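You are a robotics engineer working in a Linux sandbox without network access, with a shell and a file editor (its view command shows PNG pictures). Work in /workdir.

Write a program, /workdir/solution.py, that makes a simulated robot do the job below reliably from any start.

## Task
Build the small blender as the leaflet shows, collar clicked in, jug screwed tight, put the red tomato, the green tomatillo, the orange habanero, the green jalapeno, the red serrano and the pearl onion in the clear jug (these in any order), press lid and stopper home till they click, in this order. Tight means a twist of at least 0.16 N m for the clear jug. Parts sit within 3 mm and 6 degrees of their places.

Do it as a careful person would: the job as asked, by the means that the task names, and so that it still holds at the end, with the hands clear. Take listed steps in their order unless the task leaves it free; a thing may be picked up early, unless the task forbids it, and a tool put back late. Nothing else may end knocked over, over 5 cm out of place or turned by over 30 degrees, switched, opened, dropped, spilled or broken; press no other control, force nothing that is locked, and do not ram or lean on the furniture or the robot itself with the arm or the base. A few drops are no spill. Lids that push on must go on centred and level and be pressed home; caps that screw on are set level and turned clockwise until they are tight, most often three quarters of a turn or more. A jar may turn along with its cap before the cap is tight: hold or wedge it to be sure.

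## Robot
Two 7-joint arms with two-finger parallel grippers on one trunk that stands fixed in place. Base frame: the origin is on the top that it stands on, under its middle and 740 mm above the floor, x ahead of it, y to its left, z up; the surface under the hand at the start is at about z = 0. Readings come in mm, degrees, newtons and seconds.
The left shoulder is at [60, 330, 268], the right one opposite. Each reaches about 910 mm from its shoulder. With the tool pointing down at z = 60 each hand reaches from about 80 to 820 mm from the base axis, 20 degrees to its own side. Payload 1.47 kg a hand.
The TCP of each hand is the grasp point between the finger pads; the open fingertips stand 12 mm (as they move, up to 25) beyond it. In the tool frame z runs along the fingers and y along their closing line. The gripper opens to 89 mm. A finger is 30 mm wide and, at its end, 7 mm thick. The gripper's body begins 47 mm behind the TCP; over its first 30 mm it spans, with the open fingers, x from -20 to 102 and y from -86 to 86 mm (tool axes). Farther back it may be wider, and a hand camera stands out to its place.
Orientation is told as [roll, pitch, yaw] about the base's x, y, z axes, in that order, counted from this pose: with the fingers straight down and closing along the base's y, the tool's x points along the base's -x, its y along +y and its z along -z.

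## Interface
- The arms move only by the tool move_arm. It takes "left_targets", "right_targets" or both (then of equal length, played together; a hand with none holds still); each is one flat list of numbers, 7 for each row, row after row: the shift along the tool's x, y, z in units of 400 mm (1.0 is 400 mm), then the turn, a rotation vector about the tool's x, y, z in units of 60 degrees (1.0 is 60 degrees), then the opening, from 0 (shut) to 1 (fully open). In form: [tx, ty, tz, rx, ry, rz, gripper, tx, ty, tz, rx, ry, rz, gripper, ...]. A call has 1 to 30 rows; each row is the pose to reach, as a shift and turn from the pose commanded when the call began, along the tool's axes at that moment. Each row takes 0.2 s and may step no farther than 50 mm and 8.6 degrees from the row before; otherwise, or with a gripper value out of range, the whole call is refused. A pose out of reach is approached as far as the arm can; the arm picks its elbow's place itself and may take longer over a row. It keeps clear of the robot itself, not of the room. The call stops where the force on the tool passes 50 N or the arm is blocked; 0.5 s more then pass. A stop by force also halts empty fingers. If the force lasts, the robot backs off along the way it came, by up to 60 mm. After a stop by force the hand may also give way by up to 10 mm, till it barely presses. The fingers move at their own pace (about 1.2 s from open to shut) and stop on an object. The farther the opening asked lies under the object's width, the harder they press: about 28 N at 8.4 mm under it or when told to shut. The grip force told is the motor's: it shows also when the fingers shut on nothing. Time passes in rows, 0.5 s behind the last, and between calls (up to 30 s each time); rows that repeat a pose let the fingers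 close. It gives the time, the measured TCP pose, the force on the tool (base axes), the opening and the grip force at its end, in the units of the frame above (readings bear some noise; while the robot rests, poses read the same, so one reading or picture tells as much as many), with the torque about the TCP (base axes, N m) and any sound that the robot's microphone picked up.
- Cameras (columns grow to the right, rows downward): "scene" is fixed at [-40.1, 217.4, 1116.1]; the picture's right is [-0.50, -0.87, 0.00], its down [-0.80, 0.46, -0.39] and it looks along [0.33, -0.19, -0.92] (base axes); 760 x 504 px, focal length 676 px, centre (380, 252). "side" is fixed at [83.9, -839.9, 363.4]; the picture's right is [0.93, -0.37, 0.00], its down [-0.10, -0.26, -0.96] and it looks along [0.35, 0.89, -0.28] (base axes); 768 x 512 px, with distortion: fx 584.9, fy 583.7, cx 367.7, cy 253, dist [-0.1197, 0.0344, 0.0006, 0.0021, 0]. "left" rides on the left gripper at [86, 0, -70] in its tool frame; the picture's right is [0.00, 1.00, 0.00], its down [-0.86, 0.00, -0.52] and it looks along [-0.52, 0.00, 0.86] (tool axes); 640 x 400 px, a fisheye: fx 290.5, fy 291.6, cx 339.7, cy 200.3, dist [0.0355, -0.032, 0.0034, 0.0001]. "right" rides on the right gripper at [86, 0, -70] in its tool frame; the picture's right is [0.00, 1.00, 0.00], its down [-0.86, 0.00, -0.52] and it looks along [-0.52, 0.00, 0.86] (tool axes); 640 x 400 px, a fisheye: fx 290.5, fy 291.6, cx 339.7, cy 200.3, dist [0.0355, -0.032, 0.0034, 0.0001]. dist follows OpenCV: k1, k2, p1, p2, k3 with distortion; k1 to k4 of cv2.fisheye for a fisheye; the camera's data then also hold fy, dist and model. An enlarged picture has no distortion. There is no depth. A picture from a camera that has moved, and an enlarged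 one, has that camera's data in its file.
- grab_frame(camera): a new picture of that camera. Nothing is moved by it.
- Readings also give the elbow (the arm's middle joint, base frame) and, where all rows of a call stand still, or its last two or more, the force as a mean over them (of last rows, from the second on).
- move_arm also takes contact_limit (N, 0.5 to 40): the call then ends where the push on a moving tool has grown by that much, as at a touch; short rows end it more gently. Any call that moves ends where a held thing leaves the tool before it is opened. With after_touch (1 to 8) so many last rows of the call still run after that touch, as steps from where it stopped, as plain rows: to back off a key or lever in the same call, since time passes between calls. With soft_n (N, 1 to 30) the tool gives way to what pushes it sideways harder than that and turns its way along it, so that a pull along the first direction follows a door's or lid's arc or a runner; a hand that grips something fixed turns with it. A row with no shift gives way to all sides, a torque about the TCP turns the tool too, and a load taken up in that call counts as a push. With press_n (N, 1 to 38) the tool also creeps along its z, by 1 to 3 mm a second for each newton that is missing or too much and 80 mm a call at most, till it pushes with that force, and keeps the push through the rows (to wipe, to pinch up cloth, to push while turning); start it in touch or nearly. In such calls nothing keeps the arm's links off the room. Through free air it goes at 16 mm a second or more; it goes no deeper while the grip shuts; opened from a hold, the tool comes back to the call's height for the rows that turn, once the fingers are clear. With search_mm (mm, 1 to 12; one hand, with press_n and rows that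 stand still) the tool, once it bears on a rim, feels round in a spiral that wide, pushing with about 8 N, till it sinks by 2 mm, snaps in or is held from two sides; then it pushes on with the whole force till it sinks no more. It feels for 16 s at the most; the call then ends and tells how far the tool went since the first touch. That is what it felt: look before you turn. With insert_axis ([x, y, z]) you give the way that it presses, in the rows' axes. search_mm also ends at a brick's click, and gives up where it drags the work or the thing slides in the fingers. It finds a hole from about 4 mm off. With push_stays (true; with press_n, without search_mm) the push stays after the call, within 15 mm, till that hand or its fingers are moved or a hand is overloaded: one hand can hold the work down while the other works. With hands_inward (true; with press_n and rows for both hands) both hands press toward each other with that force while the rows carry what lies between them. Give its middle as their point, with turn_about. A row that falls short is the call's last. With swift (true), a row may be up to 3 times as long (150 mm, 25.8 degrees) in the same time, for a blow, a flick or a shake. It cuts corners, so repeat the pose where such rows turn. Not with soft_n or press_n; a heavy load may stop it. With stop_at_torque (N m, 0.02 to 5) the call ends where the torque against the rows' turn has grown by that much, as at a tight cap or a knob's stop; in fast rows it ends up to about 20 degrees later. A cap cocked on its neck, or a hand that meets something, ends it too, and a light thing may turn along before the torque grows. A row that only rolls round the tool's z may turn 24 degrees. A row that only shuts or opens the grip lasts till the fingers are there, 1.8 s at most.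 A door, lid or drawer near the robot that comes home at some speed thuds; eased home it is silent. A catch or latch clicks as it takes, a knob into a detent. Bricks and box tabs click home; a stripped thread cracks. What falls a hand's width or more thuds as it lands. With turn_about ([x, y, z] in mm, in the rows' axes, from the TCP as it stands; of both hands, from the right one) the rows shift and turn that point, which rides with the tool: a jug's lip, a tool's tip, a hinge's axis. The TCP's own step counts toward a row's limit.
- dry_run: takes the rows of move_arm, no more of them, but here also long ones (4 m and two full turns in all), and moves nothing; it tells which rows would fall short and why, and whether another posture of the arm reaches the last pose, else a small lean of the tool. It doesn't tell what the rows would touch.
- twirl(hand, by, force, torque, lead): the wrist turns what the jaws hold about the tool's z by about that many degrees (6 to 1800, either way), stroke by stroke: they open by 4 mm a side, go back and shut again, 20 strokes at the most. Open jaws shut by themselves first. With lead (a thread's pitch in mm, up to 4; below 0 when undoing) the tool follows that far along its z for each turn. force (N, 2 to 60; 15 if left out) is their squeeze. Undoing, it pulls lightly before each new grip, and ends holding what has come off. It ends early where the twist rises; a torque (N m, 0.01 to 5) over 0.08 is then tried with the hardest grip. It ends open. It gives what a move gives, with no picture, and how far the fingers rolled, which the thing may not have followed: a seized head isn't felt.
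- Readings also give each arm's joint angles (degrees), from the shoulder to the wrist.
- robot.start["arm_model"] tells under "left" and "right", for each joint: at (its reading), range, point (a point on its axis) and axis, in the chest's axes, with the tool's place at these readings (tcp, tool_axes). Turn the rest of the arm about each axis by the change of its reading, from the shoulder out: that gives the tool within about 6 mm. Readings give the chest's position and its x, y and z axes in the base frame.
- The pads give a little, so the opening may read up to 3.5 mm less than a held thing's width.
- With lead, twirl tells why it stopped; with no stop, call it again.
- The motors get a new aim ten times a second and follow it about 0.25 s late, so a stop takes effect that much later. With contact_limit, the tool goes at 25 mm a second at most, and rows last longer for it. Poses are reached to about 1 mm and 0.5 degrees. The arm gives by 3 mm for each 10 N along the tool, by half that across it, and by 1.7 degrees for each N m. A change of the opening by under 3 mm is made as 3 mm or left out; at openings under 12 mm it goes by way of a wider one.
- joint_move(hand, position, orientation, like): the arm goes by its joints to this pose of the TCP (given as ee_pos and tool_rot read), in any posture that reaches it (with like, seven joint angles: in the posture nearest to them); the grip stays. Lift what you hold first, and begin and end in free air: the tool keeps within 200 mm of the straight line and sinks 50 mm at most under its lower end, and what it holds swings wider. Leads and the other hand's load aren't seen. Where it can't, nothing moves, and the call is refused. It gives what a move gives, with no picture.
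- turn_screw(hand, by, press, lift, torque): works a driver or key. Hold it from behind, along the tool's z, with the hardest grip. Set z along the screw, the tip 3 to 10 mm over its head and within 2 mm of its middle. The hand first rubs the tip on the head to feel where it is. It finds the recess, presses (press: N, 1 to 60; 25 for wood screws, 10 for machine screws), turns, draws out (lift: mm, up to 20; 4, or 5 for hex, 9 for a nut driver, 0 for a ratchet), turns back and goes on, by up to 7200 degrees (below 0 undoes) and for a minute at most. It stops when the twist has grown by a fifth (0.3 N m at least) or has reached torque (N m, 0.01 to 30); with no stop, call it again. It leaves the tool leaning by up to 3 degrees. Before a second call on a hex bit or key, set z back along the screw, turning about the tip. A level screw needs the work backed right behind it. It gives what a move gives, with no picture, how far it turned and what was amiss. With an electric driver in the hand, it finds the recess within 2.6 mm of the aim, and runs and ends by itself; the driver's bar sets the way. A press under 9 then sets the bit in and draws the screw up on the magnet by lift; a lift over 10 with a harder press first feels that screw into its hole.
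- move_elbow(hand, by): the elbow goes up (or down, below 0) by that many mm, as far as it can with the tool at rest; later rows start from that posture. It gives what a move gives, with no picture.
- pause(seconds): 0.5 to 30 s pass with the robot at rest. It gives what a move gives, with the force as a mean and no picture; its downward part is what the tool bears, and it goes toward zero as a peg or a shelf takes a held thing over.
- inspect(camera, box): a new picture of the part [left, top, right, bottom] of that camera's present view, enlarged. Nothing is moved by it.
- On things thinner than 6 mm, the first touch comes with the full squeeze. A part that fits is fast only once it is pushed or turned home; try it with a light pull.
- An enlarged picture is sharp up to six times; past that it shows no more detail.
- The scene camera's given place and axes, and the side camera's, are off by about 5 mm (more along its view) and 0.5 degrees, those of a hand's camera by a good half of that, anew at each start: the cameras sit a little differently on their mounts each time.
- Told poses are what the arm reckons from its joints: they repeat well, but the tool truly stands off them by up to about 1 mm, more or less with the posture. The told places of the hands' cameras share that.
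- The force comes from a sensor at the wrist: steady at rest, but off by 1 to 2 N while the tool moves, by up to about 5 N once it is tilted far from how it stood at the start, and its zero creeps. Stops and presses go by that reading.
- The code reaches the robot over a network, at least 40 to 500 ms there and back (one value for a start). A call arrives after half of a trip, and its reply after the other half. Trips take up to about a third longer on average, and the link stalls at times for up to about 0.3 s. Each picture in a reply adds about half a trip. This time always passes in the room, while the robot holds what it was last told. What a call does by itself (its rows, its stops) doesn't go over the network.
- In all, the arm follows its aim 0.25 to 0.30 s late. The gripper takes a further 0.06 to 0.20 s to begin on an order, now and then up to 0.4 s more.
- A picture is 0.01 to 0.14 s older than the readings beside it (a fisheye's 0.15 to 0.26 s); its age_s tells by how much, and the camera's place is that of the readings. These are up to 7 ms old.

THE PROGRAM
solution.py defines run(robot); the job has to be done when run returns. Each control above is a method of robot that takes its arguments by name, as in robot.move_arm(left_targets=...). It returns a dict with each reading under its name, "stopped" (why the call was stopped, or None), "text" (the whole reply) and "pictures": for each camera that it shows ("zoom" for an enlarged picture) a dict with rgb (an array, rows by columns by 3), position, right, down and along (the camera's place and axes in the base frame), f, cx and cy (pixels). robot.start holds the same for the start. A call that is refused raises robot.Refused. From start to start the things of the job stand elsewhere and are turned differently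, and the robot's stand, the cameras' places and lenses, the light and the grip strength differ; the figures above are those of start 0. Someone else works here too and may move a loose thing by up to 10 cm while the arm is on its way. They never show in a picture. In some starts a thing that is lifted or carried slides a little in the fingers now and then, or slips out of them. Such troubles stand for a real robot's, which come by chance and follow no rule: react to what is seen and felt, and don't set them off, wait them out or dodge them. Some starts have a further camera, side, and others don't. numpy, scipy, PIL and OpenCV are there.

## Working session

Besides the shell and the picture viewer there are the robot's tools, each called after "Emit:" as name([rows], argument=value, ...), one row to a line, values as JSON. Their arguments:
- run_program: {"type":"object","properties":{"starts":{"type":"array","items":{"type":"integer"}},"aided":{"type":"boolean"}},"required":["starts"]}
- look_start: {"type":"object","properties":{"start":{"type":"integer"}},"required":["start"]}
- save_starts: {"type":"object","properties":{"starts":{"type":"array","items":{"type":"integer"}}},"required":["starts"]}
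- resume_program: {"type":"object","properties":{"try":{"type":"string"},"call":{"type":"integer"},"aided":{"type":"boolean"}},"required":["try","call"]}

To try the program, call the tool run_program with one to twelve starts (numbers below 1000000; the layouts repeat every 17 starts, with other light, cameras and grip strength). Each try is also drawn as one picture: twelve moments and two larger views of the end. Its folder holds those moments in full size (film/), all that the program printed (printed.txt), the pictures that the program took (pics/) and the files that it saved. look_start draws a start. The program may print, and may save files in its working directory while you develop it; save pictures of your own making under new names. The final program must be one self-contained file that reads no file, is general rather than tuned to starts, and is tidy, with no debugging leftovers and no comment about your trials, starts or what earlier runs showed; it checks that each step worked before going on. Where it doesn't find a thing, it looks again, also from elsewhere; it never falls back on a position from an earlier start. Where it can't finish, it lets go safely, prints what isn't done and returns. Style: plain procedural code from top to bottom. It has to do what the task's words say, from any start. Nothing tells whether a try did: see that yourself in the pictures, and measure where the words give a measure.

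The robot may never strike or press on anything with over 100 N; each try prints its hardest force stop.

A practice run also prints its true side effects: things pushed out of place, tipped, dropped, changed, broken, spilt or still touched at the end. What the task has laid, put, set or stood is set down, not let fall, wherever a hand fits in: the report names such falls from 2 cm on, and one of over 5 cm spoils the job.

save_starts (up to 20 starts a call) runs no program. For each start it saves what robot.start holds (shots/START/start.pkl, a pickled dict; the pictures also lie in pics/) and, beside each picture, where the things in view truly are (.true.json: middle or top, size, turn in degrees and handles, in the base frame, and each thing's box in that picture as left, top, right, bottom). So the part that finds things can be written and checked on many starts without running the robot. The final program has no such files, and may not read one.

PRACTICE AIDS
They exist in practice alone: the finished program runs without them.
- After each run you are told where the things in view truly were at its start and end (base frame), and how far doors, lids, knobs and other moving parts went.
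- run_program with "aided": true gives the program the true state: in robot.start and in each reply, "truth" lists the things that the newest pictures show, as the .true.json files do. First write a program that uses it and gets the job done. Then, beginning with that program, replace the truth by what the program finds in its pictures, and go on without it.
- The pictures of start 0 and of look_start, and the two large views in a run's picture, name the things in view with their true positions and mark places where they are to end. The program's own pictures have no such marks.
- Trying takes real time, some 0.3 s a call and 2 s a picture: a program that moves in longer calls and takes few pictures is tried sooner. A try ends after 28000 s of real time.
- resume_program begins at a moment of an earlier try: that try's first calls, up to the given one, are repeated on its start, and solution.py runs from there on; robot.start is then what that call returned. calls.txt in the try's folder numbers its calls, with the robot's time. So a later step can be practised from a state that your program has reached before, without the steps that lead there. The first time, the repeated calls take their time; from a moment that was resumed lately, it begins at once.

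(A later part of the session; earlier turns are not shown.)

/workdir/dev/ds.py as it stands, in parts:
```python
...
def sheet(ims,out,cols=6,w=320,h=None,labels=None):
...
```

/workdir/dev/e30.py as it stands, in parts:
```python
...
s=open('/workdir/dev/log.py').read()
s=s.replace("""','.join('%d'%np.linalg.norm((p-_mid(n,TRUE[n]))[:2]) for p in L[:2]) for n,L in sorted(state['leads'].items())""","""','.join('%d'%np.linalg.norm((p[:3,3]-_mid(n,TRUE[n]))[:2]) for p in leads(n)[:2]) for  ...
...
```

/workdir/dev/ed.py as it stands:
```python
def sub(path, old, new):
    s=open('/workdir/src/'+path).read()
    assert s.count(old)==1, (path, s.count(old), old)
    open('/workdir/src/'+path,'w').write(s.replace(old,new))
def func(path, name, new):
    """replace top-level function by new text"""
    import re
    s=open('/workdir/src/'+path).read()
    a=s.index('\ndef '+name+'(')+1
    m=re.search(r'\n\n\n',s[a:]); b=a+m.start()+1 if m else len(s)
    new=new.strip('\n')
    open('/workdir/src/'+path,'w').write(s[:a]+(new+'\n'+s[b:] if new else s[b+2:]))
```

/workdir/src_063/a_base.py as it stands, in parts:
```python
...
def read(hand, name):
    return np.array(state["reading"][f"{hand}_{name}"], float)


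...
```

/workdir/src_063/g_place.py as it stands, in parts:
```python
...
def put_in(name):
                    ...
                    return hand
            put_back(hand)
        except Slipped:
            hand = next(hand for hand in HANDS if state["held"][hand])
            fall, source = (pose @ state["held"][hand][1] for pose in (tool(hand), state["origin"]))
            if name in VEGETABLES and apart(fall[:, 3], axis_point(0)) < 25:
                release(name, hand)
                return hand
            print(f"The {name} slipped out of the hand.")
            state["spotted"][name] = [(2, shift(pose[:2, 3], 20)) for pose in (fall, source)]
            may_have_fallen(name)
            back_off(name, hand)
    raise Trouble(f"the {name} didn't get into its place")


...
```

View /workdir/my/s267.png

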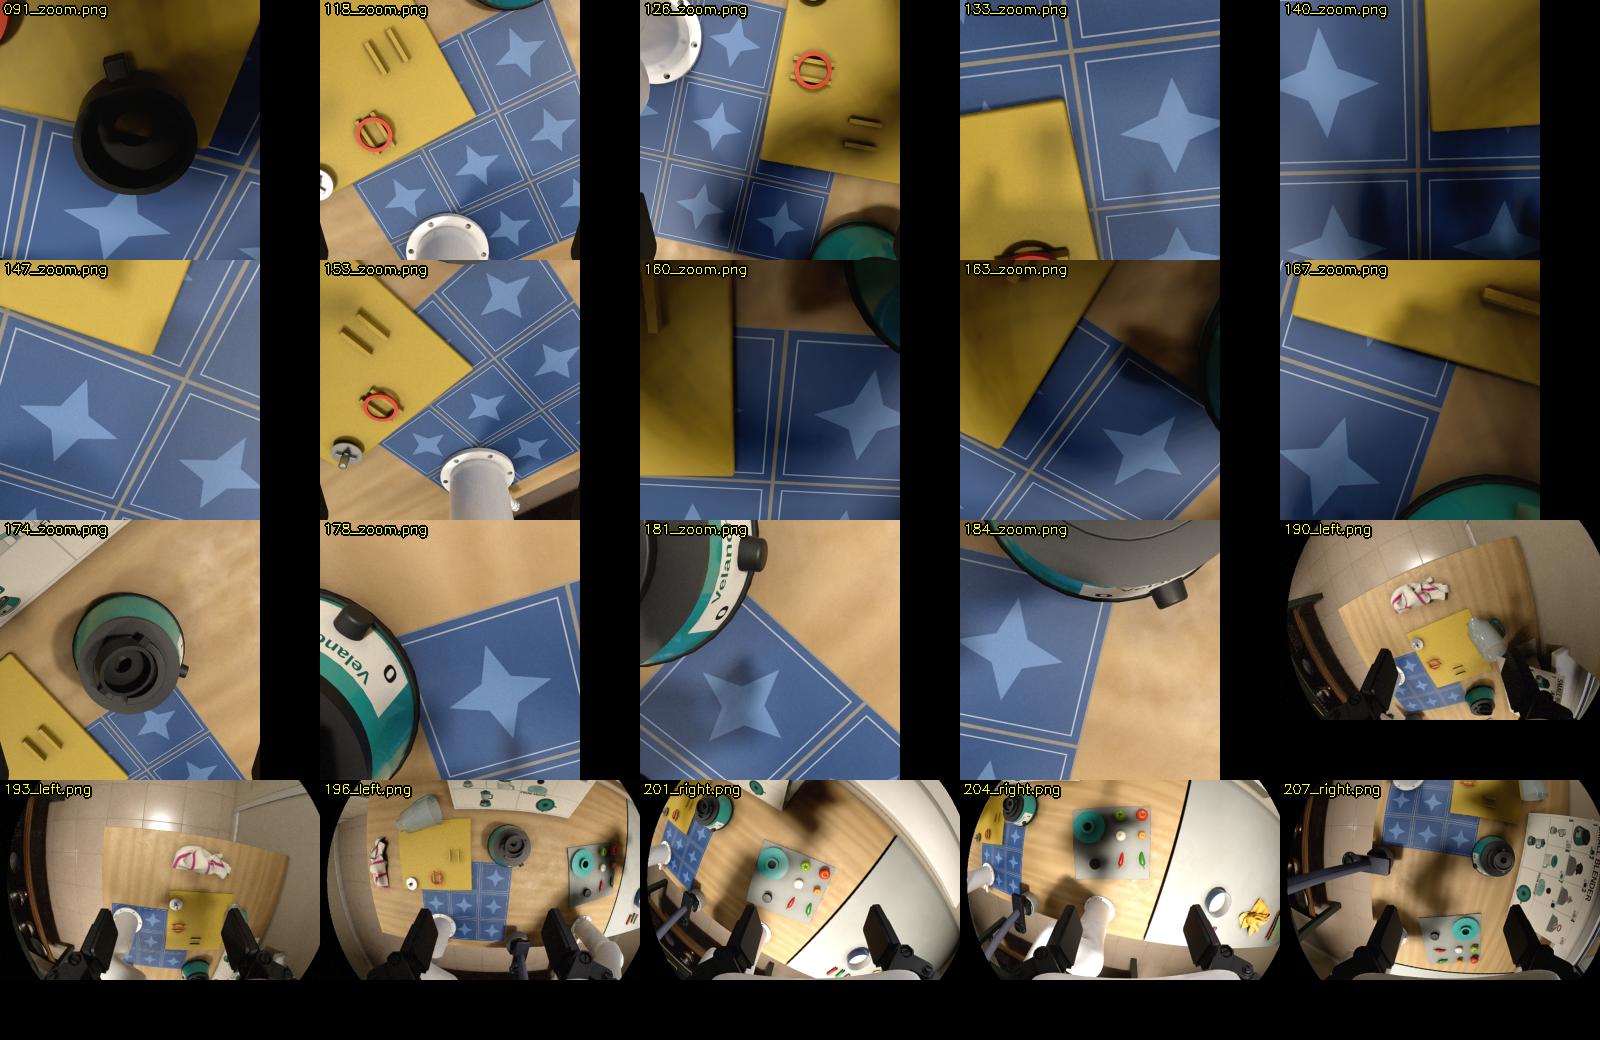

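```bash
cd /workdir && cat src/c_edges.py src/d_spot.py
```

```text
# ---------------------------------------------------------------- measuring parts by their edges

# solid: rings of material that hide what lies behind them (inner and outer radius, foot, top).
# rings: circular edges (radius, height, weight). walls: cones whose outline shows (radius and
# height at both ends, weight). lines: straight edges (both ends, weight).
MODELS = {
    "motor": dict(
        solid=[(12, 56, 80, 92), (30, 37, 92, 103)],
        rings=[(56, 92, 1), (56, 80, 1), (12, 92, 1), (12, 80, 1)]),
    "slots": dict(
        lines=[((s * 29.6, y * 7.4, 103), (s * 35.4, y * 8.8, 103), 1) for s in (1, -1) for y in (1, -1)]
        + [((x, -4.5, 103), (x, 4.5, 103), -0.7) for x in (-37, -30, 30, 37)]),
    "collar": dict(
        solid=[(9.9, 29, 0, 4), (25, 29, 0, 20)],
        rings=[(29, 20, 1), (29, 0, 0.5), (25, 20, 1), (9.9, 4, 1), (9.9, 0, 0.5)],
        walls=[(29, 8, 29, 20, 1)]),
    "tab left": dict(
        solid=[(0, 29, 0, 20)],
        lines=[((s * 30.5, s * 4.5, 7), (s * 37.5, s * 4.5, 7), 1) for s in (1, -1)]),
    "tab right": dict(
        solid=[(0, 29, 0, 20)],
        lines=[((s * 30.5, s * -4.5, 7), (s * 37.5, s * -4.5, 7), 1) for s in (1, -1)]),
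    "tab end": dict(
        solid=[(0, 29, 0, 20)],
        lines=[((s * 38, -4, 7), (s * 38, 4, 7), 1) for s in (1, -1)]),
    "rotor": dict(
        solid=[(0, 24, 11, 13), (0, 6, 13, 36.2), (0, 7, 1, 11)],
        rings=[(24.1, 13, 1), (24.1, 11, 0.3), (7, 1, 1), (7, 10.8, 1), (6, 36.2, 0.7)],
        walls=[(6.5, 22, 6.5, 35, 1), (7, 2, 7, 10, 1)]),
    "gasket": dict(
        solid=[(18.7, 24, 0, 4)],
        rings=[(24, 4, 1), (24, 0, 1), (18.7, 4, 1), (18.7, 0, 1)]),
    "ribs": dict(
        solid=[(18.7, 24, 0, 4)],
        lines=[((x, -26, 0), (x, 26, 0), 1) for x in (-14, -8, 8, 14)]),
    "lid": dict(
        solid=[(15, 57, 10, 13), (15, 23, 13, 28)],
        rings=[(57, 13, 1), (23, 28, 1), (15, 28, 1)]),
    "stopper": dict(
        solid=[(0, 18.6, 9.4, 22.3), (0, 14.6, 2.4, 9.4), (0, 12.4, 0, 2.4)],
        rings=[(18.6, 22.3, 1), (18.9, 9.4, 1), (14.6, 2.4, 1), (12.4, 0, 1)],
        walls=[(19, 11, 19, 21, 1), (14.6, 3, 14.6, 9, 1)]),
    "onion's outline": dict(
        rings=[(16, 0, 1)]),
    "jug's foot": dict(
        solid=[(21.7, 24.1, 0, 11)],
        rings=[(24.1, 0, 1), (21.7, 0, 0.7)],
        walls=[(24.1, 1, 24.1, 11, 2), (24.6, 14, 38.6, 29, 1)]),
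    "jug": dict(
        rings=[(53.3, 149.3, 1), (24.1, 0, 1)],
        walls=[(42.8, 33, 53.2, 147, 1), (24.6, 14, 38.6, 29, 1), (24.1, 1, 24.1, 11, 1)],
        tubes=[((60, 0, 56), (78, 0, 59), 7.2, 1), ((87, 0, 75), (89, 0, 118), 7.2, 1),
               ((64, 0, 134), (78, 0, 134), 7.2, 1)]),
}


def blender_model():
    """The edges of the blender as far as it is built, in the motor's frame."""
    plate = [(56, 92, 1), (56, 80, 1)]
    if "collar" not in state["built"]:
        return MODELS["motor"]
    if "jug" not in state["built"]:
        return dict(solid=MODELS["motor"]["solid"] + [(25, 29, 92, 112)], rings=[(29, 112, 1), (25, 112, 1)] + plate)
    solid = [(0, 56, 80, 92), (0, 32, 92, 128), (0, 42, 128, 170), (0, 46, 170, 210), (0, 49, 210, 245)]
    rim = things["jug"][2, 3] + 150
    top = [(53.3, rim, 1), (50.6, rim, 1)]
    if "lid" in state["built"]:
        solid, top = solid + [(0, 57, 256, 259), (15, 23, 259, 274)], [(57, 259, 1), (23, 274, 1), (15, 274, 1)]
    return dict(solid=solid, rings=top + plate, walls=[(42.8, rim - 117, 53.2, rim - 3, 1)])


def model_edges(name, viewer):
    """Points along a part's edges as seen from a place in its frame: points, tangents, weights."""
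    model = MODELS[name]
    chains, lines = [], list(model.get("lines", []))
    for radius, height, weight in model.get("rings", []):
        angles = np.linspace(0, 2 * np.pi, int(24 + 2 * radius), endpoint=False)
        cos, sin = np.cos(angles), np.sin(angles)
        chains.append(np.stack(np.broadcast_arrays(radius * cos, radius * sin, height, -sin, cos, 0, weight), 1))
    for r0, z0, r1, z1, weight in model.get("walls", []):
        share = (r0 + (r1 - r0) * (viewer[2] - z0) / (z1 - z0)) / np.hypot(*viewer[:2])
        for side in (1, -1) if abs(share) < 0.9 else ():
            spin = turn(Z, bearing(viewer) + side * np.degrees(np.arccos(share)))
            lines.append((*carry(spin, [(r0, 0, z0), (r1, 0, z1)]), weight))
    for start, end, radius, weight in model.get("tubes", []):
        aside = radius * unit(np.cross(np.subtract(end, start), viewer - start))
        lines += [(start + side * aside, end + side * aside, weight) for side in (1, -1)]
    for start, end, weight in lines:
        along = np.subtract(end, start)
        points = np.linspace(start, end, int(4 + np.linalg.norm(along) / 3))
        chains.append(np.hstack([points, np.tile([*unit(along), weight], (len(points), 1))]))
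    table = np.vstack(chains)
    return table[:, :3], table[:, 3:6], table[:, 6]


def visible_edges(name, pose, view):
    """The part's edges, with weight zero where the part itself, the fingers or their load hide them."""
    viewer = relative(pose, eye(view))[:3, 3]
    points, tangents, weights = model_edges(name, viewer)
    rays = points[:, None] + unit(viewer - points)[:, None] * np.geomspace(0.5, 110, 28)[:, None]
    radius, height = np.hypot(rays[..., 0], rays[..., 1]), rays[..., 2]
    hidden = np.zeros(radius.shape, bool)
    for inner, outer, foot, top in MODELS[name].get("solid", []):
        hidden |= (radius > inner + 0.02) & (radius < outer - 0.02) & (height > foot + 0.02) & (height < top - 0.02)
    x, y, z = np.moveaxis(carry(relative(view["tool"], pose), rays), -1, 0)
    out, back = abs(y) - view["width"] / 2, tip_reach(view["width"]) - z
    hidden |= (abs(x) < 16.5) & (back > -1) & (out > -0.5) & (out < 9 + 0.25 * back)
    hidden = hidden.any(1)
    if view.get("load") and view["load"][0] not in (name, "jug", "gasket"):
        frame = relative(view["tool"] @ view["load"][1], pose)
        ends, start = carry(frame, points), carry(frame, viewer)
        for _, radius, *levels in BULK[view["load"][0]]:
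            for level in levels:
                share = (level - start[2]) / (ends[:, 2:] - start[2])
                crossings = start + share * (ends - start)
                hidden |= (share[:, 0] < 1) & (np.linalg.norm(crossings[:, :2], axis=1) < radius + 1)
    return points, tangents, weights * ~hidden


def sample(image, pixels):
    pixels = pixels.astype(np.float32)
    return cv2.remap(image, pixels[..., 0], pixels[..., 1], cv2.INTER_LINEAR, borderMode=cv2.BORDER_REPLICATE)


def softened(view, blur):
    if blur not in view:
        view[blur] = cv2.GaussianBlur(np.log(view["rgb"].astype(np.float32) + 8), (0, 0), blur)
    return view[blur]


def in_picture(view, pose, points, tangents):
    """Pixels of edge points, the directions across the edges, and pixels per mm there."""
    pixels = project(view, carry(pose, points))
    along = project(view, carry(pose, points + 0.1 * tangents)) - pixels
    scale = view["f"] / np.linalg.norm(carry(pose, points) - eye(view)[:3, 3], axis=1)
    inside = ((pixels > 4) & (pixels < np.array(view["rgb"].shape[1::-1]) - 5)).all(1)
    return pixels, unit(along[:, ::-1] * [1, -1] + 1e-9), scale, inside


def contrast(view, pixels, across, blur):
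    """How plain an edge is at each pixel, from 0 to 1; the first axis runs along the edges."""
    image = softened(view, blur)
    step = sample(image, pixels + across * blur) - sample(image, pixels - across * blur)
    return np.linalg.norm(ndimage.uniform_filter1d(step, 3, axis=0), axis=-1)


def match_edges(name, pose, view, reach):
    """Finds the picture's edge next to each edge point of the part, up to reach mm away."""
    points, tangents, weights = visible_edges(name, pose, view)
    pixels, across, scale, inside = in_picture(view, pose, points, tangents)
    span = max(3, int(reach * np.median(scale)))
    offsets = np.arange(-span - 1, span + 2)
    strength = contrast(view, pixels[:, None] + across[:, None] * offsets[:, None], across[:, None], 1.3)
    before, here, after = strength[:, :-2], strength[:, 1:-1], strength[:, 2:]
    appeal = (here >= before) * (here >= after) * here / (here + 0.15) * np.exp(-(offsets[1:-1] / span) ** 2)
    best = np.arange(len(points)), appeal.argmax(1)
    bend = np.maximum(2 * here[best] - before[best] - after[best], 1e-6)
    offset = offsets[1:-1][best[1]] + np.clip((after[best] - before[best]) / (2 * bend), -0.5, 0.5)
    plain = (appeal[best] > 0) * here[best] ** 2 / (here[best] ** 2 + 0.08 ** 2)
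    goal, near = pixels + across * offset[:, None], np.maximum(0.35, 1.2 / scale)
    return points, goal, across / scale[:, None], weights * inside, plain, near


def small_move(values):
    return shift(values[:3]) @ turn(values[3:])


def fit_edges(name, pose, views, spread, reach=2.5):
    """Refines a part's pose, which may be off by spread along and about the part's axes.

    Gives the pose and the share of the part's edges that the pictures bear out.
    """
    middle = shift(0, 0, MODELS[name]["rings"][0][1])
    values, firmness = np.zeros(6), np.array(spread, float) ** -2

    def moved(values):
        return pose @ middle @ small_move(values) @ np.linalg.inv(middle)

    def misses(values):
        return np.hstack([((project(view, carry(moved(values), points)) - goal) * across).sum(1)
                          for view, (points, goal, across, *_) in zip(views, matches)])

    for width in np.geomspace(reach, reach / 4, 7):
        matches = [match_edges(name, moved(values), view, width) for view in views]
        weights, plain, near = np.hstack([match[3:] for match in matches])
        miss = misses(values)
        slopes = np.transpose([misses(values + 0.01 * step) - miss for step in np.eye(6)]) / 0.01
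        change = np.zeros(6)
        for tolerance in np.geomspace(width, width / 3, 5):
            trust = 2 * weights * plain / (1 + ((miss + slopes @ change) / tolerance) ** 2) ** 2
            change = -np.linalg.solve(slopes.T * trust @ slopes + np.diag(firmness),
                                      slopes.T * trust @ miss + values * firmness)
        values = values + change
    return moved(values), np.sum(weights * plain * (abs(misses(values)) < near)) / (weights.sum() + 5)


def search_edges(name, pose, views, reach, step):
    """The level shift of a pose, by up to reach, at which the part's edges fit best: score and pose."""
    grid = np.arange(-reach, reach + step / 2, step)
    shifts, scores = np.stack(np.broadcast_arrays(grid[:, None], grid, 0), -1).reshape(-1, 3), 0
    for view in views:
        points, tangents, weights = visible_edges(name, pose, view)
        pixels, across, scale, inside = in_picture(view, pose, points, tangents)
        pixels = project(view, carry(pose, points)[:, None] + shifts)
        strength = contrast(view, pixels, across[:, None], max(1, round(0.5 * step * np.median(scale))))
        scores += (weights * inside) @ (strength / (strength + 0.2)) / (abs(weights) @ inside + 5)
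    return scores.max(), shift(shifts[scores.argmax()]) @ pose


def find_slots(name, pose, view):
    """How well a pair of tabs, slots or ribs shows at each degree of half a turn."""
    return np.array([search_edges(name, pose @ turn(Z, yaw), [view], 0, 0.8)[0] for yaw in range(180)])


def solve_mount(views, poses):
    """Sets the camera's seat so that the motor, as measured in each view, stands in one place.

    Gives how far the measurements then lie apart.
    """
    hand, seat = views[0]["hand"], shift(views[0]["camera"][:3, 3])
    seen = [carry(relative(eye(view), pose), 92 * Z) for view, pose in zip(views, poses)]

    def misses(values):
        state["mount"][hand] = seat @ small_move(values) @ np.linalg.inv(seat)
        places = np.array([carry(eye(view), point) for view, point in zip(views, seen)])
        return (places - [*places[:, :2].mean(0), 92]) * [1, 1, 0.4]

    values = optimize.least_squares(
        lambda values: np.hstack([misses(values).ravel() / 0.3, values / [3, 3, 4, 0.2, 0.2, 0.2]]), np.zeros(6)).x
    return abs(misses(values)).max()


# ---------------------------------------------------------------- spotting things by colour and outline

def oval(length, width=None, count=20):
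    """An outline, counter-clockwise; with a negative length it runs the other way, as round a hole."""
    angles = np.linspace(0, 2 * np.pi, count, endpoint=False)
    return np.stack([length * np.cos(angles), abs(width or length) * np.sin(angles)], 1)


def polygon(corners, count):
    corners = np.array([*corners, corners[0]], float)
    marks = np.hstack([0, np.cumsum(np.linalg.norm(np.diff(corners, axis=0), axis=1))])
    return np.transpose([np.interp(np.linspace(0, marks[-1], count, endpoint=False), marks, c) for c in corners.T])


# Middle and half width of the hue, and the saturation that makes it plain.
HUES = {"red": (7, 17, 0.35), "orange": (36, 15, 0.22), "lime": (75, 21, 0.3), "green": (106, 22, 0.25),
        "teal": (168, 34, 0.15)}

# Colour, heights of the outline, its slack, how deep the colour reaches in from it,
# the turns to try, and the outlines seen from above.
LOOKS = {
    "leaflet": ("grey", (0,), 12, 24, (-6, -3, 0, 3, 6),
                [polygon([(40, 215), (0, 215), (0, -215), (40, -215)], 60)[:32]]),
    "motor": ("grey", (90,), 7, 14, [0], [oval(56, count=30), oval(-12, count=8)]),
    "collar": ("dark", (10, 26), 4.5, 11, [0], [oval(29, count=24), oval(-10, count=8)]),
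    "rotor": ("grey", (21,), 5, 20, [0], [oval(23)]),
    "gasket": ("red", (17,), 2.7, 2.7, [0], [oval(24), oval(-18.7)]),
    "jug": ("grey", (52,), 8, 22, range(0, 360, 10),
            [polygon([(-75, -25), (-62, -25), (-42, -44), (75, -54), (75, 54), (-42, 44), (-62, 25), (-75, 25)], 44)]),
    "lid": ("teal", (20,), 7, 14, [0], [oval(57, count=30), oval(-14, count=6)]),
    "stopper": ("dark", (14, 30), 4.5, 15, [0], [oval(19)]),
    "tomato": ("red", (26,), 6, 10, [0], [oval(21)]),
    "tomatillo": ("lime", (24,), 6, 10, [0], [oval(18.5)]),
    "onion": ("white", (24,), 5, 10, [0], [oval(17)]),
    "habanero": ("orange", (23,), 5, 8, [0], [oval(14.5)]),
    "jalapeno": ("green", (18,), 4.5, 8, range(0, 180, 10), [oval(23, 10)]),
    "serrano": ("red", (16,), 4.5, 7, range(0, 180, 10), [oval(23, 8)]),
}

# The underside of a fallen rotor mirrors the table, so it is spotted by its black shaft.
SHAFT_LOOK = ("dark", (27,), 3, 6, [0], [oval(7.5, count=12)])


def ramp(value, start, end):
    return np.clip((value - start) / (end - start), 0, 1)


def shades(rgb, colour):
    """For each pixel, a level that is higher on a thing of this colour than beside it, and how well the colour fits."""
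    high, low = rgb.max(-1), rgb.min(-1)
    saturation = (high - low) / (high + 12)
    if colour in HUES:
        hue, spread, plain = HUES[colour]
        beyond = abs(wrap(cv2.cvtColor(rgb, cv2.COLOR_RGB2HSV)[..., 0] - hue)) - spread
        return ramp(beyond, 16, 0) * saturation / plain, ramp(beyond, 3, -3)
    fits = ramp(saturation, 0.55, 0.38)
    if colour == "white":
        blueness = (rgb[..., 2] - rgb[..., 0]) / (high + 12)
        return np.log(low + 8) / 0.25 + ramp(low, 240, 255), fits * ramp(blueness, 0.24, 0.14)
    return {"dark": -np.log(high + 8) / 0.3, "grey": -saturation / 0.2}[colour], fits


def unblocked(view):
    """A mask of the picture without its border and without the hand that took it."""
    if "unblocked" not in view:
        mask = np.zeros(view["rgb"].shape[:2], np.float32)
        mask[2:-2, 2:-2] = 1
        balls = np.vstack([hand_balls(view["width"])[:-4], [(18, y, -62, 14) for y in range(-50, 51, 10)]])
        centres = carry(view["tool"], balls[:, :3])
        edges = project(view, centres[:, None] + (balls[:, 3:, None] + 4) * oval(1) @ eye(view)[:3, :2].T)
        for edge in np.clip(edges, -9000, 9000).astype(np.int32):
            cv2.fillPoly(mask, [edge], 0)
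        view["unblocked"] = mask
    return view["unblocked"]


def flattened(view, colour, ground, heights, cell):
    """A view laid onto level planes: their shades, which cells it shows, and how steeply it looks at them."""
    rays = np.dstack([ground, np.full(ground.shape[:2], heights[-1])]) - eye(view)[:3, 3]
    distance = np.linalg.norm(rays, axis=-1)
    rgb = cv2.GaussianBlur(view["rgb"].astype(np.float32), (0, 0), max(0.5, 0.3 * cell * view["f"] / distance.min()))
    layers = []
    for height in heights:
        pixels = project(view, np.dstack([ground, np.full(distance.shape, height)]))
        layers.append(shades(sample(rgb, pixels), colour))
    shown = sample(unblocked(view), pixels) * (rays @ eye(view)[:3, 2] > 0.55 * distance)
    return np.array(layers), shown, abs(rays[..., 2]) / distance


def match_look(look, views, middle, reach):
    """The places within reach of a point that have this look: scores from 0 to 1 and level poses."""
    colour, heights, slack, depth, turns, outlines = look
    points = np.vstack(outlines)
    outward = np.vstack([unit(np.gradient(line, axis=0)[:, ::-1] * [1, -1]) for line in outlines])
    probes = points[:, None] + outward[:, None] * np.array([-slack, -depth, slack, 2.3 * slack])[:, None]
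    cell = slack / 1.5
    rim = int(np.linalg.norm(probes, axis=-1).max() / cell) + 2
    nx, ny = (np.ones(2) * reach / cell).astype(int)
    ground = middle[:2] + cell * np.moveaxis(np.mgrid[-nx - rim:nx + rim + 1, -ny - rim:ny + rim + 1], 0, -1)

    def window(layer, offset):
        x, y = rim + np.round(offset / cell).astype(int)
        return layer[..., x:x + 2 * nx + 1, y:y + 2 * ny + 1]

    total, weights = np.zeros((2, len(turns), 2 * nx + 1, 2 * ny + 1), np.float32)
    for view in views:
        layers, shown, steepness = flattened(view, colour, ground, heights, cell)
        for i, angle in enumerate(turns):
            votes, cover = 0, 0
            for probe in probes @ turn(Z, angle)[:2, :2].T:
                inner, core, outer, far = (window(layers[:, 0], offset) for offset in probe)
                step = np.clip(np.minimum(inner, core) - np.maximum(outer, far), 0, 1)
                seen = window(shown, probe[0]) * window(shown, probe[2]) / len(probes)
                votes, cover = votes + seen * (step * window(layers[:, 1], probe[0])).max(0), cover + seen
            weight = (cover * window(steepness, np.zeros(2))) ** 6
            total[i] += weight * ndimage.maximum_filter(votes, 1 + 2 * int(7 / cell) * (len(views) > 1))
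            weights[i] += weight
    scores = total / np.maximum(weights, 0.1)
    best = ndimage.gaussian_filter(scores.max(0), 0.7 if len(views) == 1 else 5 / cell)
    peaks = np.argwhere((best == ndimage.maximum_filter(best, int(30 / cell))) & (best > 0.2))
    yaws = np.array(turns)[scores.argmax(0)]
    return [(scores[:, x, y].max(), shift(ground[x + rim, y + rim], heights[0]) @ turn(Z, yaws[x, y]))
            for x, y in peaks]


def best_first(found):
    return sorted(found, key=lambda item: -item[0])


def spot(name, views, middle, reach):
    """Where a thing may lie within reach of a point: scores and level poses, best first."""
    found = match_look(LOOKS[name], views, middle, reach)
    if name == "rotor" and name in state["upset"]:
        found += [(0.7 * score, place) for score, place in match_look(SHAFT_LOOK, views, middle, reach)]
    return best_first(found)[:20]
```

```bash
cd /workdir && grep -c "slipped out" runs/*/printed.txt | grep -v ":0" | wc -l; grep -h "slipped out" runs/0[3-6]*/printed.txt | sort | uniq -c | sort -rn | head; for r in $(grep -l "slipped out" runs/0[3-6]*/printed.txt); do echo "$(dirname $r | cut -d/ -f2): $(grep -h "slipped out\|Stopped\|is built" $r | sed 's/ slipped out of the hand.//; s/Not done.*//' | tr '\n' ';' | cut -c1-200)"; done; ls -t dev/e*.py | head -20
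```

```text
16
      6 The gasket slipped out of the hand.
      5 The lid slipped out of the hand.
      5 The collar slipped out of the hand.
      4 The stopper slipped out of the hand.
      4 The rotor slipped out of the hand.
      1 The jug slipped out of the hand.
044_start29: The gasket;The blender is built, filled and closed.;
045_start0: The gasket;
045_start43: The gasket;
057_start239: The collar;The gasket;The blender is built, filled and closed.;
057_start241: The rotor;The lid;The blender is built, filled and closed.;
058_start253: The jug;The lid;The blender is built, filled and closed.;
060_start255: The stopper;The blender is built, filled and closed.;
060_start257: The lid;The lid;The blender is built, filled and closed.;
060_start258: The stopper;The blender is built, filled and closed.;
060_start259: The stopper;The blender is built, filled and closed.;
060_start260: The collar;The rotor;The blender is built, filled and closed.;
063_start267: The collar;Stopped because the collar wasn't found. ;
063_start269: The lid;The blender is built, filled and closed.;
063_start271: The collar;The rotor;The blender is built, filled and closed.;
063_start273: The collar;The stopper;Stopped because the stopper wasn't found. ;
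063_start274: The rotor;The gasket;The gasket;The blender is built, filled and closed.;
dev/e52.py
dev/e51.py
dev/e50.py
dev/e47.py
dev/e46.py
dev/e45.py
dev/e44.py
dev/e43.py
dev/e42.py
dev/e41.py
dev/e40.py
dev/e32.py
dev/e31.py
dev/e30.py
dev/e29.py
dev/e28.py
dev/e27.py
dev/e26.py
dev/e25.py
dev/e1.py
```

```bash
cd /workdir && for f in $(ls -t dev/e*.py | sed -n 3,9p); do echo "=== $f"; cat $f; done | cut -c1-220 | head -190
```

```text
=== dev/e50.py


def run(robot):
    begin(robot)
    lay={TN[t['name']]:np.array(t['centre']) for t in truth_file(start_no()) if t['name'] in TN and 'centre' in t}
    for h in HANDS: rise(h)
    c=lay['habanero']
    for dist in 420,320,240:
        for aside in 0,50,-50:
            h=look_at(c,HANDS,dist,aside)
            if not h: print(dist,aside,'none'); continue
            w=wide_view(h); v=close_view(h,c,140)
            ring=np.median(sample(v['rgb'],project(v,c+np.insert(oval(34),2,-15,axis=1))[None]))
            print(dist,aside,'wide mean %.0f'%w['rgb'].mean(),'board',ring,[(n[:4],round(float(max([s for s,p in spot(n,[v],lay[n],20)],default=0)),2)) for n in VEGETABLES])
=== dev/e47.py
exec(open('/workdir/dev/ed.py').read())
sub('e_sight.py','''    starts = [guess @ shift(0, 0, 149) @ tilt @ shift(0, 0, -149) for tilt in tipped(2.5, 6) + tipped(6, 12)]
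    fits = [fit_edges("jug", start, views, [3, 3, 3, 3, 3, 6], 4) for start in starts]
    pose, support = max(fits, key=lambda fit: fit[1])
    pose, gap = locate_foot(pose, views)
''','''    pose = guess
    for pivot in 149, 0, 0:
        starts = [pose @ shift(0, 0, pivot) @ tilt @ shift(0, 0, -pivot) for tilt in tipped(2.5, 6) + tipped(6, 12)]
        fits = [fit_edges("jug", start, views, [3, 3, 3, 3, 3, 6], 4) for start in starts]
        pose, support = max(fits, key=lambda fit: fit[1])
        pose, gap = locate_foot(pose, views)
''')
=== dev/e46.py
exec(open('/workdir/dev/ed.py').read())
E='e_sight.py'; F='f_pick.py'
sub('a_base.py','''missed=[], tried=[], upset={}, busy=None, tabs=1, held=dict.fromkeys(HANDS),''','''missed=[], tried=[], cleared=[], upset=set(), busy=None, tabs=1, held=dict.fromkeys(HANDS),''')
func(E,'may_have_fallen','''
def may_have_fallen(name):
    """Notes that a part may lie any way up from now on."""
    if name in WAISTS:
        state["upset"].add(name)
''')
sub(E,'may_have_fallen(name, [])','may_have_fallen(name)')
sub(F,'may_have_fallen(name, [state["origin"] @ held])','may_have_fallen(name)')
sub('g_place.py','may_have_fallen(name, [source])','may_have_fallen(name)')
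sub(F,'''    lift(name, hand, origin)
    return True
''','''    if name not in ("gasket", "jug", *state["upset"]):
        state["cleared"].append(things[name])
    lift(name, hand, origin)
    return True
''')
sub(F,'''at that pitch, at a flat place or else where it lay."""''','''at that pitch, where something has been cleared away or else where it lay."""''')
sub(F,'''    for number, place in enumerate([*state["upset"][name], state["origin"] @ held]):
''','''    for place, cost in [(place, 0) for place in state["cleared"]] + [(state["origin"] @ held, 20)]:
''')
sub(F,'option(hand, path, opening, 8 * number)','option(hand, path, opening, cost)')
sub(F,'''
# Height and width of the diameter across which a fallen part is taken, and the tilt up to which it counts as standing.
WAISTS = {"collar": (11, 58, 14), "rotor": (12, 48, 36), "stopper": (15, 37, 10)}
''','')
sub(E,'''where they lie

''','''where they lie

# Height and width of the diameter across which a fallen part is taken, and the tilt up to which it counts as standing.
WAISTS = {"collar": (11, 58, 14), "rotor": (12, 48, 36), "stopper": (15, 37, 10)}


''')
sub(E,'''def promise(''','''def shows_colour(name, pose, view):
    """Whether the picture is black, or for the rotor not far from grey, round the waist of a part in that pose."""
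    height, width, _ = WAISTS[name]
    points = carry(pose, np.insert(oval(width / 2 - 2), 2, height, axis=1))
    colour = np.median(sample(view["rgb"], project(view, points)[None]), axis=(0, 1))
    dark = colour.max() < 0.7 * np.percentile(view["rgb"].max(-1), 75)
    return name == "rotor" or dark and np.ptp(colour) < 0.45 * (colour.max() + 12)


def promise(''')
sub(E,'''Whether the picture is black, or for the rotor not far from grey, round the waist of a part in that pose.''','''Whether the picture is black round the waist of a part in that pose; the rotor mirrors any colour.'
sub(E,'(x > 0 and abs(y) < 250)','(x > 10 and abs(y) < 250)')
func(E,'sight_fallen','''
def sight_fallen(name, view, places):
    """Views the likeliest of the places from three sides for a part that may lie any way up; true if it is there."""
    fits = [measure(name, fallen_poses(name, place[:, 3], 22.5, [4]), view) for place in places]
    found = best_first((support + shows_colour(name, pose, view), pose) for pose, support in fits if support > 0.45)
    if not found:
        return False
    point, views = carry(found[0][1], 12 * Z), []
    for aside in -80, 0, 80:
        hand = look_at(point, HANDS, 220, aside)
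        if hand:
            views.append(close_view(hand, point, breadth(name) + 32))
    if len(views) < 2:
        return False
    starts = best_first(search_edges(name, pose, views, 20, 2) for pose in fallen_poses(name, point, 15, [0, 8]))
    fits = [fit_edges(name, start, views, [4, 4, 4, 10, 10, 0.01], 4) for _, start in starts[:16]]
    pose, support = max(fits, key=lambda fit: fit[1])
    weakest = min(fit_edges(name, pose, [view], [0.01] * 6)[1] for view in views)
    if support < 0.45 or weakest < 0.3 or not any(shows_colour(name, pose, view) for view in views):
        return False
    note_pose(name, pose, views[-1], 1)
    return True
''')
=== dev/e45.py
exec(open('/workdir/dev/ed.py').read())
E='e_sight.py'
sub(E,'''for _, start in starts[:16]]
    pose, support = max(fits, key=lambda fit: fit[1])
    if not borne_out(name, support):
''','''for _, start in starts[:16]]
    pose, support = max(fits, key=lambda fit: fit[1])
    if support < 0.45 or any(fit_edges(name, pose, [view], [0.01] * 6)[1] < 0.3 for view in views):
''')
sub(E,'views, 22, 2) for pose in fallen_poses(name, point, 15, [0, 8]))','views, 20, 2) for pose in fallen_poses(name, point, 15, [0, 8]))')
=== dev/e44.py
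exec(open('/workdir/dev/ed.py').read())
func('c_edges.py','search_edges','''
def search_edges(name, pose, views, reach, step):
    """The level shift of a pose, by up to reach, at which the part's edges fit best: score and pose."""
    grid = np.arange(-reach, reach + step / 2, step)
    shifts, scores = np.stack(np.broadcast_arrays(grid[:, None], grid, 0), -1).reshape(-1, 3), 0
    for view in views:
        points, tangents, weights = visible_edges(name, pose, view)
        pixels, across, scale, inside = in_picture(view, pose, points, tangents)
        pixels = project(view, carry(pose, points)[:, None] + shifts)
        strength = contrast(view, pixels, across[:, None], max(1, round(0.5 * step * np.median(scale))))
        scores += (weights * inside) @ (strength / (strength + 0.2)) / (abs(weights) @ inside + 5)
    return scores.max(), shift(shifts[scores.argmax()]) @ pose
''')
sub('c_edges.py','search_edges(name, pose @ turn(Z, yaw), view, 0, 0.8)','search_edges(name, pose @ turn(Z, yaw), [view], 0, 0.8)')
E='e_sight.py'
sub(E,'search_edges(name, pose, view, reach * coarse,','search_edges(name, pose, [view], reach * coarse,')
sub(E,'shift(point[:2], 0), view, reach, 2.5)','shift(point[:2], 0), [view], reach, 2.5)')
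sub(E,'things["motor"], view, reach, 2.5)','things["motor"], [view], reach, 2.5)')
sub(E,'@ held, view, 15, 1.5)','@ held, [view], 15, 1.5)')
sub(E,'pose, view, reach, step)[1][:3, 3]','pose, [view], reach, step)[1][:3, 3]')
func(E,'fallen_poses','''
def fallen_poses(name, point, step, grounds):
    """Poses, about step degrees apart, of a part that may lie any way up at a point, on grounds of those heights."""
    poses = [tilt @ shift(0, 0, -12) for angle in np.arange(0, 181, step)
             for tilt in tipped(angle, int(360 / step * np.sin(np.radians(angle))) + 1)[1:]]
    return [shift(point[:2], ground - lowest(name, pose)) @ pose for pose in poses for ground in grounds]
''')
func(E,'sight_fallen','''
def sight_fallen(name, view, places):
    """Views the likeliest of the places from three sides for a part that may lie any way up; true if it is there."""
    fits = [measure(name, fallen_poses(name, place[:, 3], 22.5, [4]), view) for place in places]
    pose, support = max(fits, key=lambda fit: fit[1], default=(None, 0))
    if support < 0.45:
        return False
    point, views = carry(pose, 12 * Z), []
    for aside in -80, 0, 80:
        hand = look_at(point, HANDS, 220, aside)
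        if hand:
            views.append(close_view(hand, point, breadth(name) + 32))
    if len(views) < 2:
        return False
    starts = best_first(search_edges(name, pose, views, 22, 2) for pose in fallen_poses(name, point, 15, [0, 8]))
    fits = [fit_edges(name, start, views, [4, 4, 4, 10, 10, 0.01], 4) for _, start in starts[:16]]
    pose, support = max(fits, key=lambda fit: fit[1])
    if not borne_out(name, support):
        return False
    note_pose(name, pose, views[-1], 1)
    return True
''')
F='f_pick.py'
sub(F,'''        tilt = np.degrees(np.arctan2(ahead, up))
        for pitch in range(-35, 66, 10):
            ending = np.clip(pitch + tilt, -30, 68)
            remaining = abs(pitch + tilt - ending)
            if abs(aside) > 0.15 or remaining > max(abs(tilt) - 80, 25):
                continue
''','''        tilt = np.degrees(np.arctan2(ahead, up))
        for pitch in range(-35, 66, 10) if abs(aside) < 0.15 else ():
            ending = np.clip(pitch + tilt, -30, 68)
            cost = ((pitch + tilt - ending) / 15) ** 2 + (pitch / 30) ** 2
''')
sub(F,'''            path, cost = [shift(0, 0, 90) @ grip, shift(0, 0, 40) @ grip, grip], remaining / 10 + (pitch / 30) ** 2
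''','''            path = [shift(0, 0, 90) @ grip, shift(0, 0, 40) @ grip, grip]
''')
=== dev/e43.py
exec(open('/workdir/dev/ed.py').read())
sub('f_pick.py','''            path = [above(hand, grip), shift(0, 0, 90) @ grip, shift(0, 0, 40) @ grip, grip]
            options += [option(hand, path, width + 30, remaining / 10 + (pitch / 30) ** 2, ending=ending)
                        for hand in HANDS]
''','''            path, cost = [shift(0, 0, 90) @ grip, shift(0, 0, 40) @ grip, grip], remaining / 10 + (pitch / 30) ** 2
            options += [option(hand, [above(hand, grip), *path], width + 30, cost, ending=ending) for hand in HANDS]
''')
=== dev/e42.py
exec(open('/workdir/dev/ed.py').read())
sub('a_base.py','upset=set()','upset={}')
sub('c_edges.py','''        rings=[(24.1, 13, 1), (24.1, 11, 0.3), (7, 1, 1), (7, 10.8, 1)],
```

```bash
cd /workdir && cat dev/e41.py | cut -c1-200 | head -70; ls runs/063_start273/film; cat > dev/t91.py <<'EOF'
exec(open('/workdir/dev/ds.py').read())
def rd(p): return cv2.imread(p)[...,::-1]
fs=['runs/063_start273/pics/%s.png'%n for n in '1040_zoom 1047_zoom 1064_zoom 1067_zoom 1074_zoom 1080_zoom 1096_right 1099_right 1102_right 1208_right 1276_right 1378_right'.split()]
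sheet([rd(f) for f in fs],'s273.png',cols=3,w=640,h=400,labels=[f.split('/')[-1] for f in fs])
EOF
python3 dev/t91.py; grep -n "" runs/063_start273/calls.txt | sed -n 960,1040p | cut -d: -f2 | tr '\n' ';'
```

```text
exec(open('/workdir/dev/ed.py').read())
sub('a_base.py','TABLE_DEPTH = 715\n','')
sub('a_base.py','''    """The least gap between each set of balls and the table or the things on it."""
    centres, radii = balls[..., :3], balls[..., 3]
    gaps = np.where(radii > 5, np.minimum(centres[..., 2], TABLE_DEPTH - centres[..., 0]), np.inf)
''','''    """The least gap between each set of balls and the table, the things on it or the sill behind the leaflet."""
    centres, radii = balls[..., :3], balls[..., 3]
    sill = min(things["leaflet"][0, 3] + 150, 685) if "leaflet" in things else 620
    gaps = np.minimum(np.where(radii > 5, centres[..., 2], np.inf), sill - centres[..., 0])
''')
sub('a_base.py','''                 missed=[], tried=[], busy=None, tabs=1, held=dict.fromkeys(HANDS), handicap=dict.fromkeys(HANDS, 50),
                 opening=dict.fromkeys(HANDS, FULL_OPENING), mount=dict.fromkeys(HANDS, np.eye(4)))
''','''                 missed=[], tried=[], upset=set(), busy=None, tabs=1, held=dict.fromkeys(HANDS),
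                 handicap=dict.fromkeys(HANDS, 50), opening=dict.fromkeys(HANDS, FULL_OPENING),
                 mount=dict.fromkeys(HANDS, np.eye(4)))
''')
sub('c_edges.py','''        solid=[(0, 24, 11, 13), (0, 6.5, 13, 37)],
        rings=[(24.1, 13, 1), (24.1, 11, 0.3)],
        walls=[(6.5, 22, 6.5, 35, 1)]),
''','''        solid=[(0, 24, 11, 13), (0, 6.5, 13, 37), (0, 7, 0, 11)],
        rings=[(24.1, 13, 1), (24.1, 11, 0.3), (7, 1, 1), (7, 10.8, 1)],
        walls=[(6.5, 22, 6.5, 35, 1), (7, 2, 7, 10, 1)]),
''')
sub('c_edges.py','''        solid=[(0, 18.6, 9.4, 22.3)],
        rings=[(18.6, 22.3, 1), (18.9, 9.4, 1)],
        walls=[(19, 11, 19, 21, 1)]),
''','''        solid=[(0, 18.6, 9.4, 22.3), (0, 14.6, 2.4, 9.4), (0, 12.4, 0, 2.4)],
        rings=[(18.6, 22.3, 1), (18.9, 9.4, 1), (14.6, 2.4, 1), (12.4, 0, 1)],
        walls=[(19, 11, 19, 21, 1), (14.6, 3, 14.6, 9, 1)]),
''')
sub('e_sight.py','''def resting_poses(name, place):
''','''def lowest(name, pose):
    """The height of a part's lowest point."""
    return min(carry(pose, level * Z)[2] - outer * np.hypot(*pose[:2, 2])
               for _, outer, *levels in MODELS[name]["solid"] for level in levels)


def fallen_poses(name, place):
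    """Poses of a part that may lie any way up at a spotted place."""
    tilts = [tilt for angle, count in ((0, 1), (25, 8), (52, 14), (92, 18), (128, 14), (155, 8), (180, 1))
             for tilt in tipped(angle, count)[1:]]
    poses = [tilt @ shift(0, 0, -12) for tilt in tilts]
    return [shift(place[:2, 3], 4 - lowest(name, pose)) @ pose for pose in poses]


def resting_poses(name, place):
''')
00_0s.png
01_54s.png
02_106s.png
03_189s.png
04_336s.png
05_528s.png
06_761s.png
07_940s.png
08_1157s.png
09_1499s.png
10_1882s.png
11_2307s.png
960 1390.7 s move_arm;961 1390.8 s inspect;962 1392.5 s move_arm;963 1393.6 s move_arm;964 1394.7 s joint_move;965 1394.8 s dry_run;966 1397.0 s move_arm;967 1398.0 s move_arm;968 1398.1 s inspect;969 1399.9 s move_arm;970 1401.5 s move_arm;971 1403.4 s move_arm;972 1405.3 s move_arm;973 1406.5 s move_arm;974 1408.3 s move_arm;975 1409.6 s move_arm;976 1410.8 s move_arm;977 1412.1 s joint_move;978 1414.4 s joint_move;979 1416.8 s move_arm;980 1418.4 s move_arm;981 1419.8 s move_arm;982 1421.6 s joint_move;983 1422.6 s move_arm;984 1422.7 s inspect;985 1424.4 s joint_move;986 1425.4 s move_arm;987 1425.5 s inspect;988 1428.2 s move_arm;989 1429.2 s move_arm;990 1430.8 s joint_move;991 1432.7 s joint_move;992 1435.5 s joint_move;993 1437.3 s move_arm;994 1437.4 s inspect;995 1438.3 s move_arm;996 1440.3 s move_arm;997 1443.9 s joint_move;998 1445.3 s joint_move;999 1446.4 s move_arm;1000 1446.5 s inspect;1001 1447.4 s move_arm;1002 1448.4 s move_arm;1003 1449.8 s joint_move;1004 1451.6 s joint_move;1005 1452.6 s move_arm;1006 1452.7 s grab_frame;1007 1454.1 s joint_move;1008 1455.2 s move_arm;1009 1455.2 s grab_frame;1010 1458.7 s joint_move;1011 1459.7 s move_arm;1012 1459.8 s grab_frame;1013 1462.1 s joint_move;1014 1463.9 s joint_move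;1015 1464.9 s move_arm;1016 1465.0 s grab_frame;1017 1466.8 s joint_move;1018 1467.8 s move_arm;1019 1467.9 s grab_frame;1020 1471.2 s joint_move;1021 1473.0 s move_arm;1022 1473.0 s grab_frame;1023 1482.7 s joint_move;1024 1485.5 s joint_move;1025 1486.5 s move_arm;1026 1486.6 s inspect;1027 1492.0 s joint_move;1028 1493.0 s move_arm;1029 1493.1 s inspect;1030 1497.5 s joint_move;1031 1498.5 s move_arm;1032 1498.6 s inspect;1033 1509.0 s move_arm;1034 1511.5 s joint_move;1035 1512.6 s move_arm;1036 1512.6 s inspect;1037 1524.4 s joint_move;1038 1525.4 s move_arm;1039 1525.5 s inspect;1040 1527.0 s joint_move;
```

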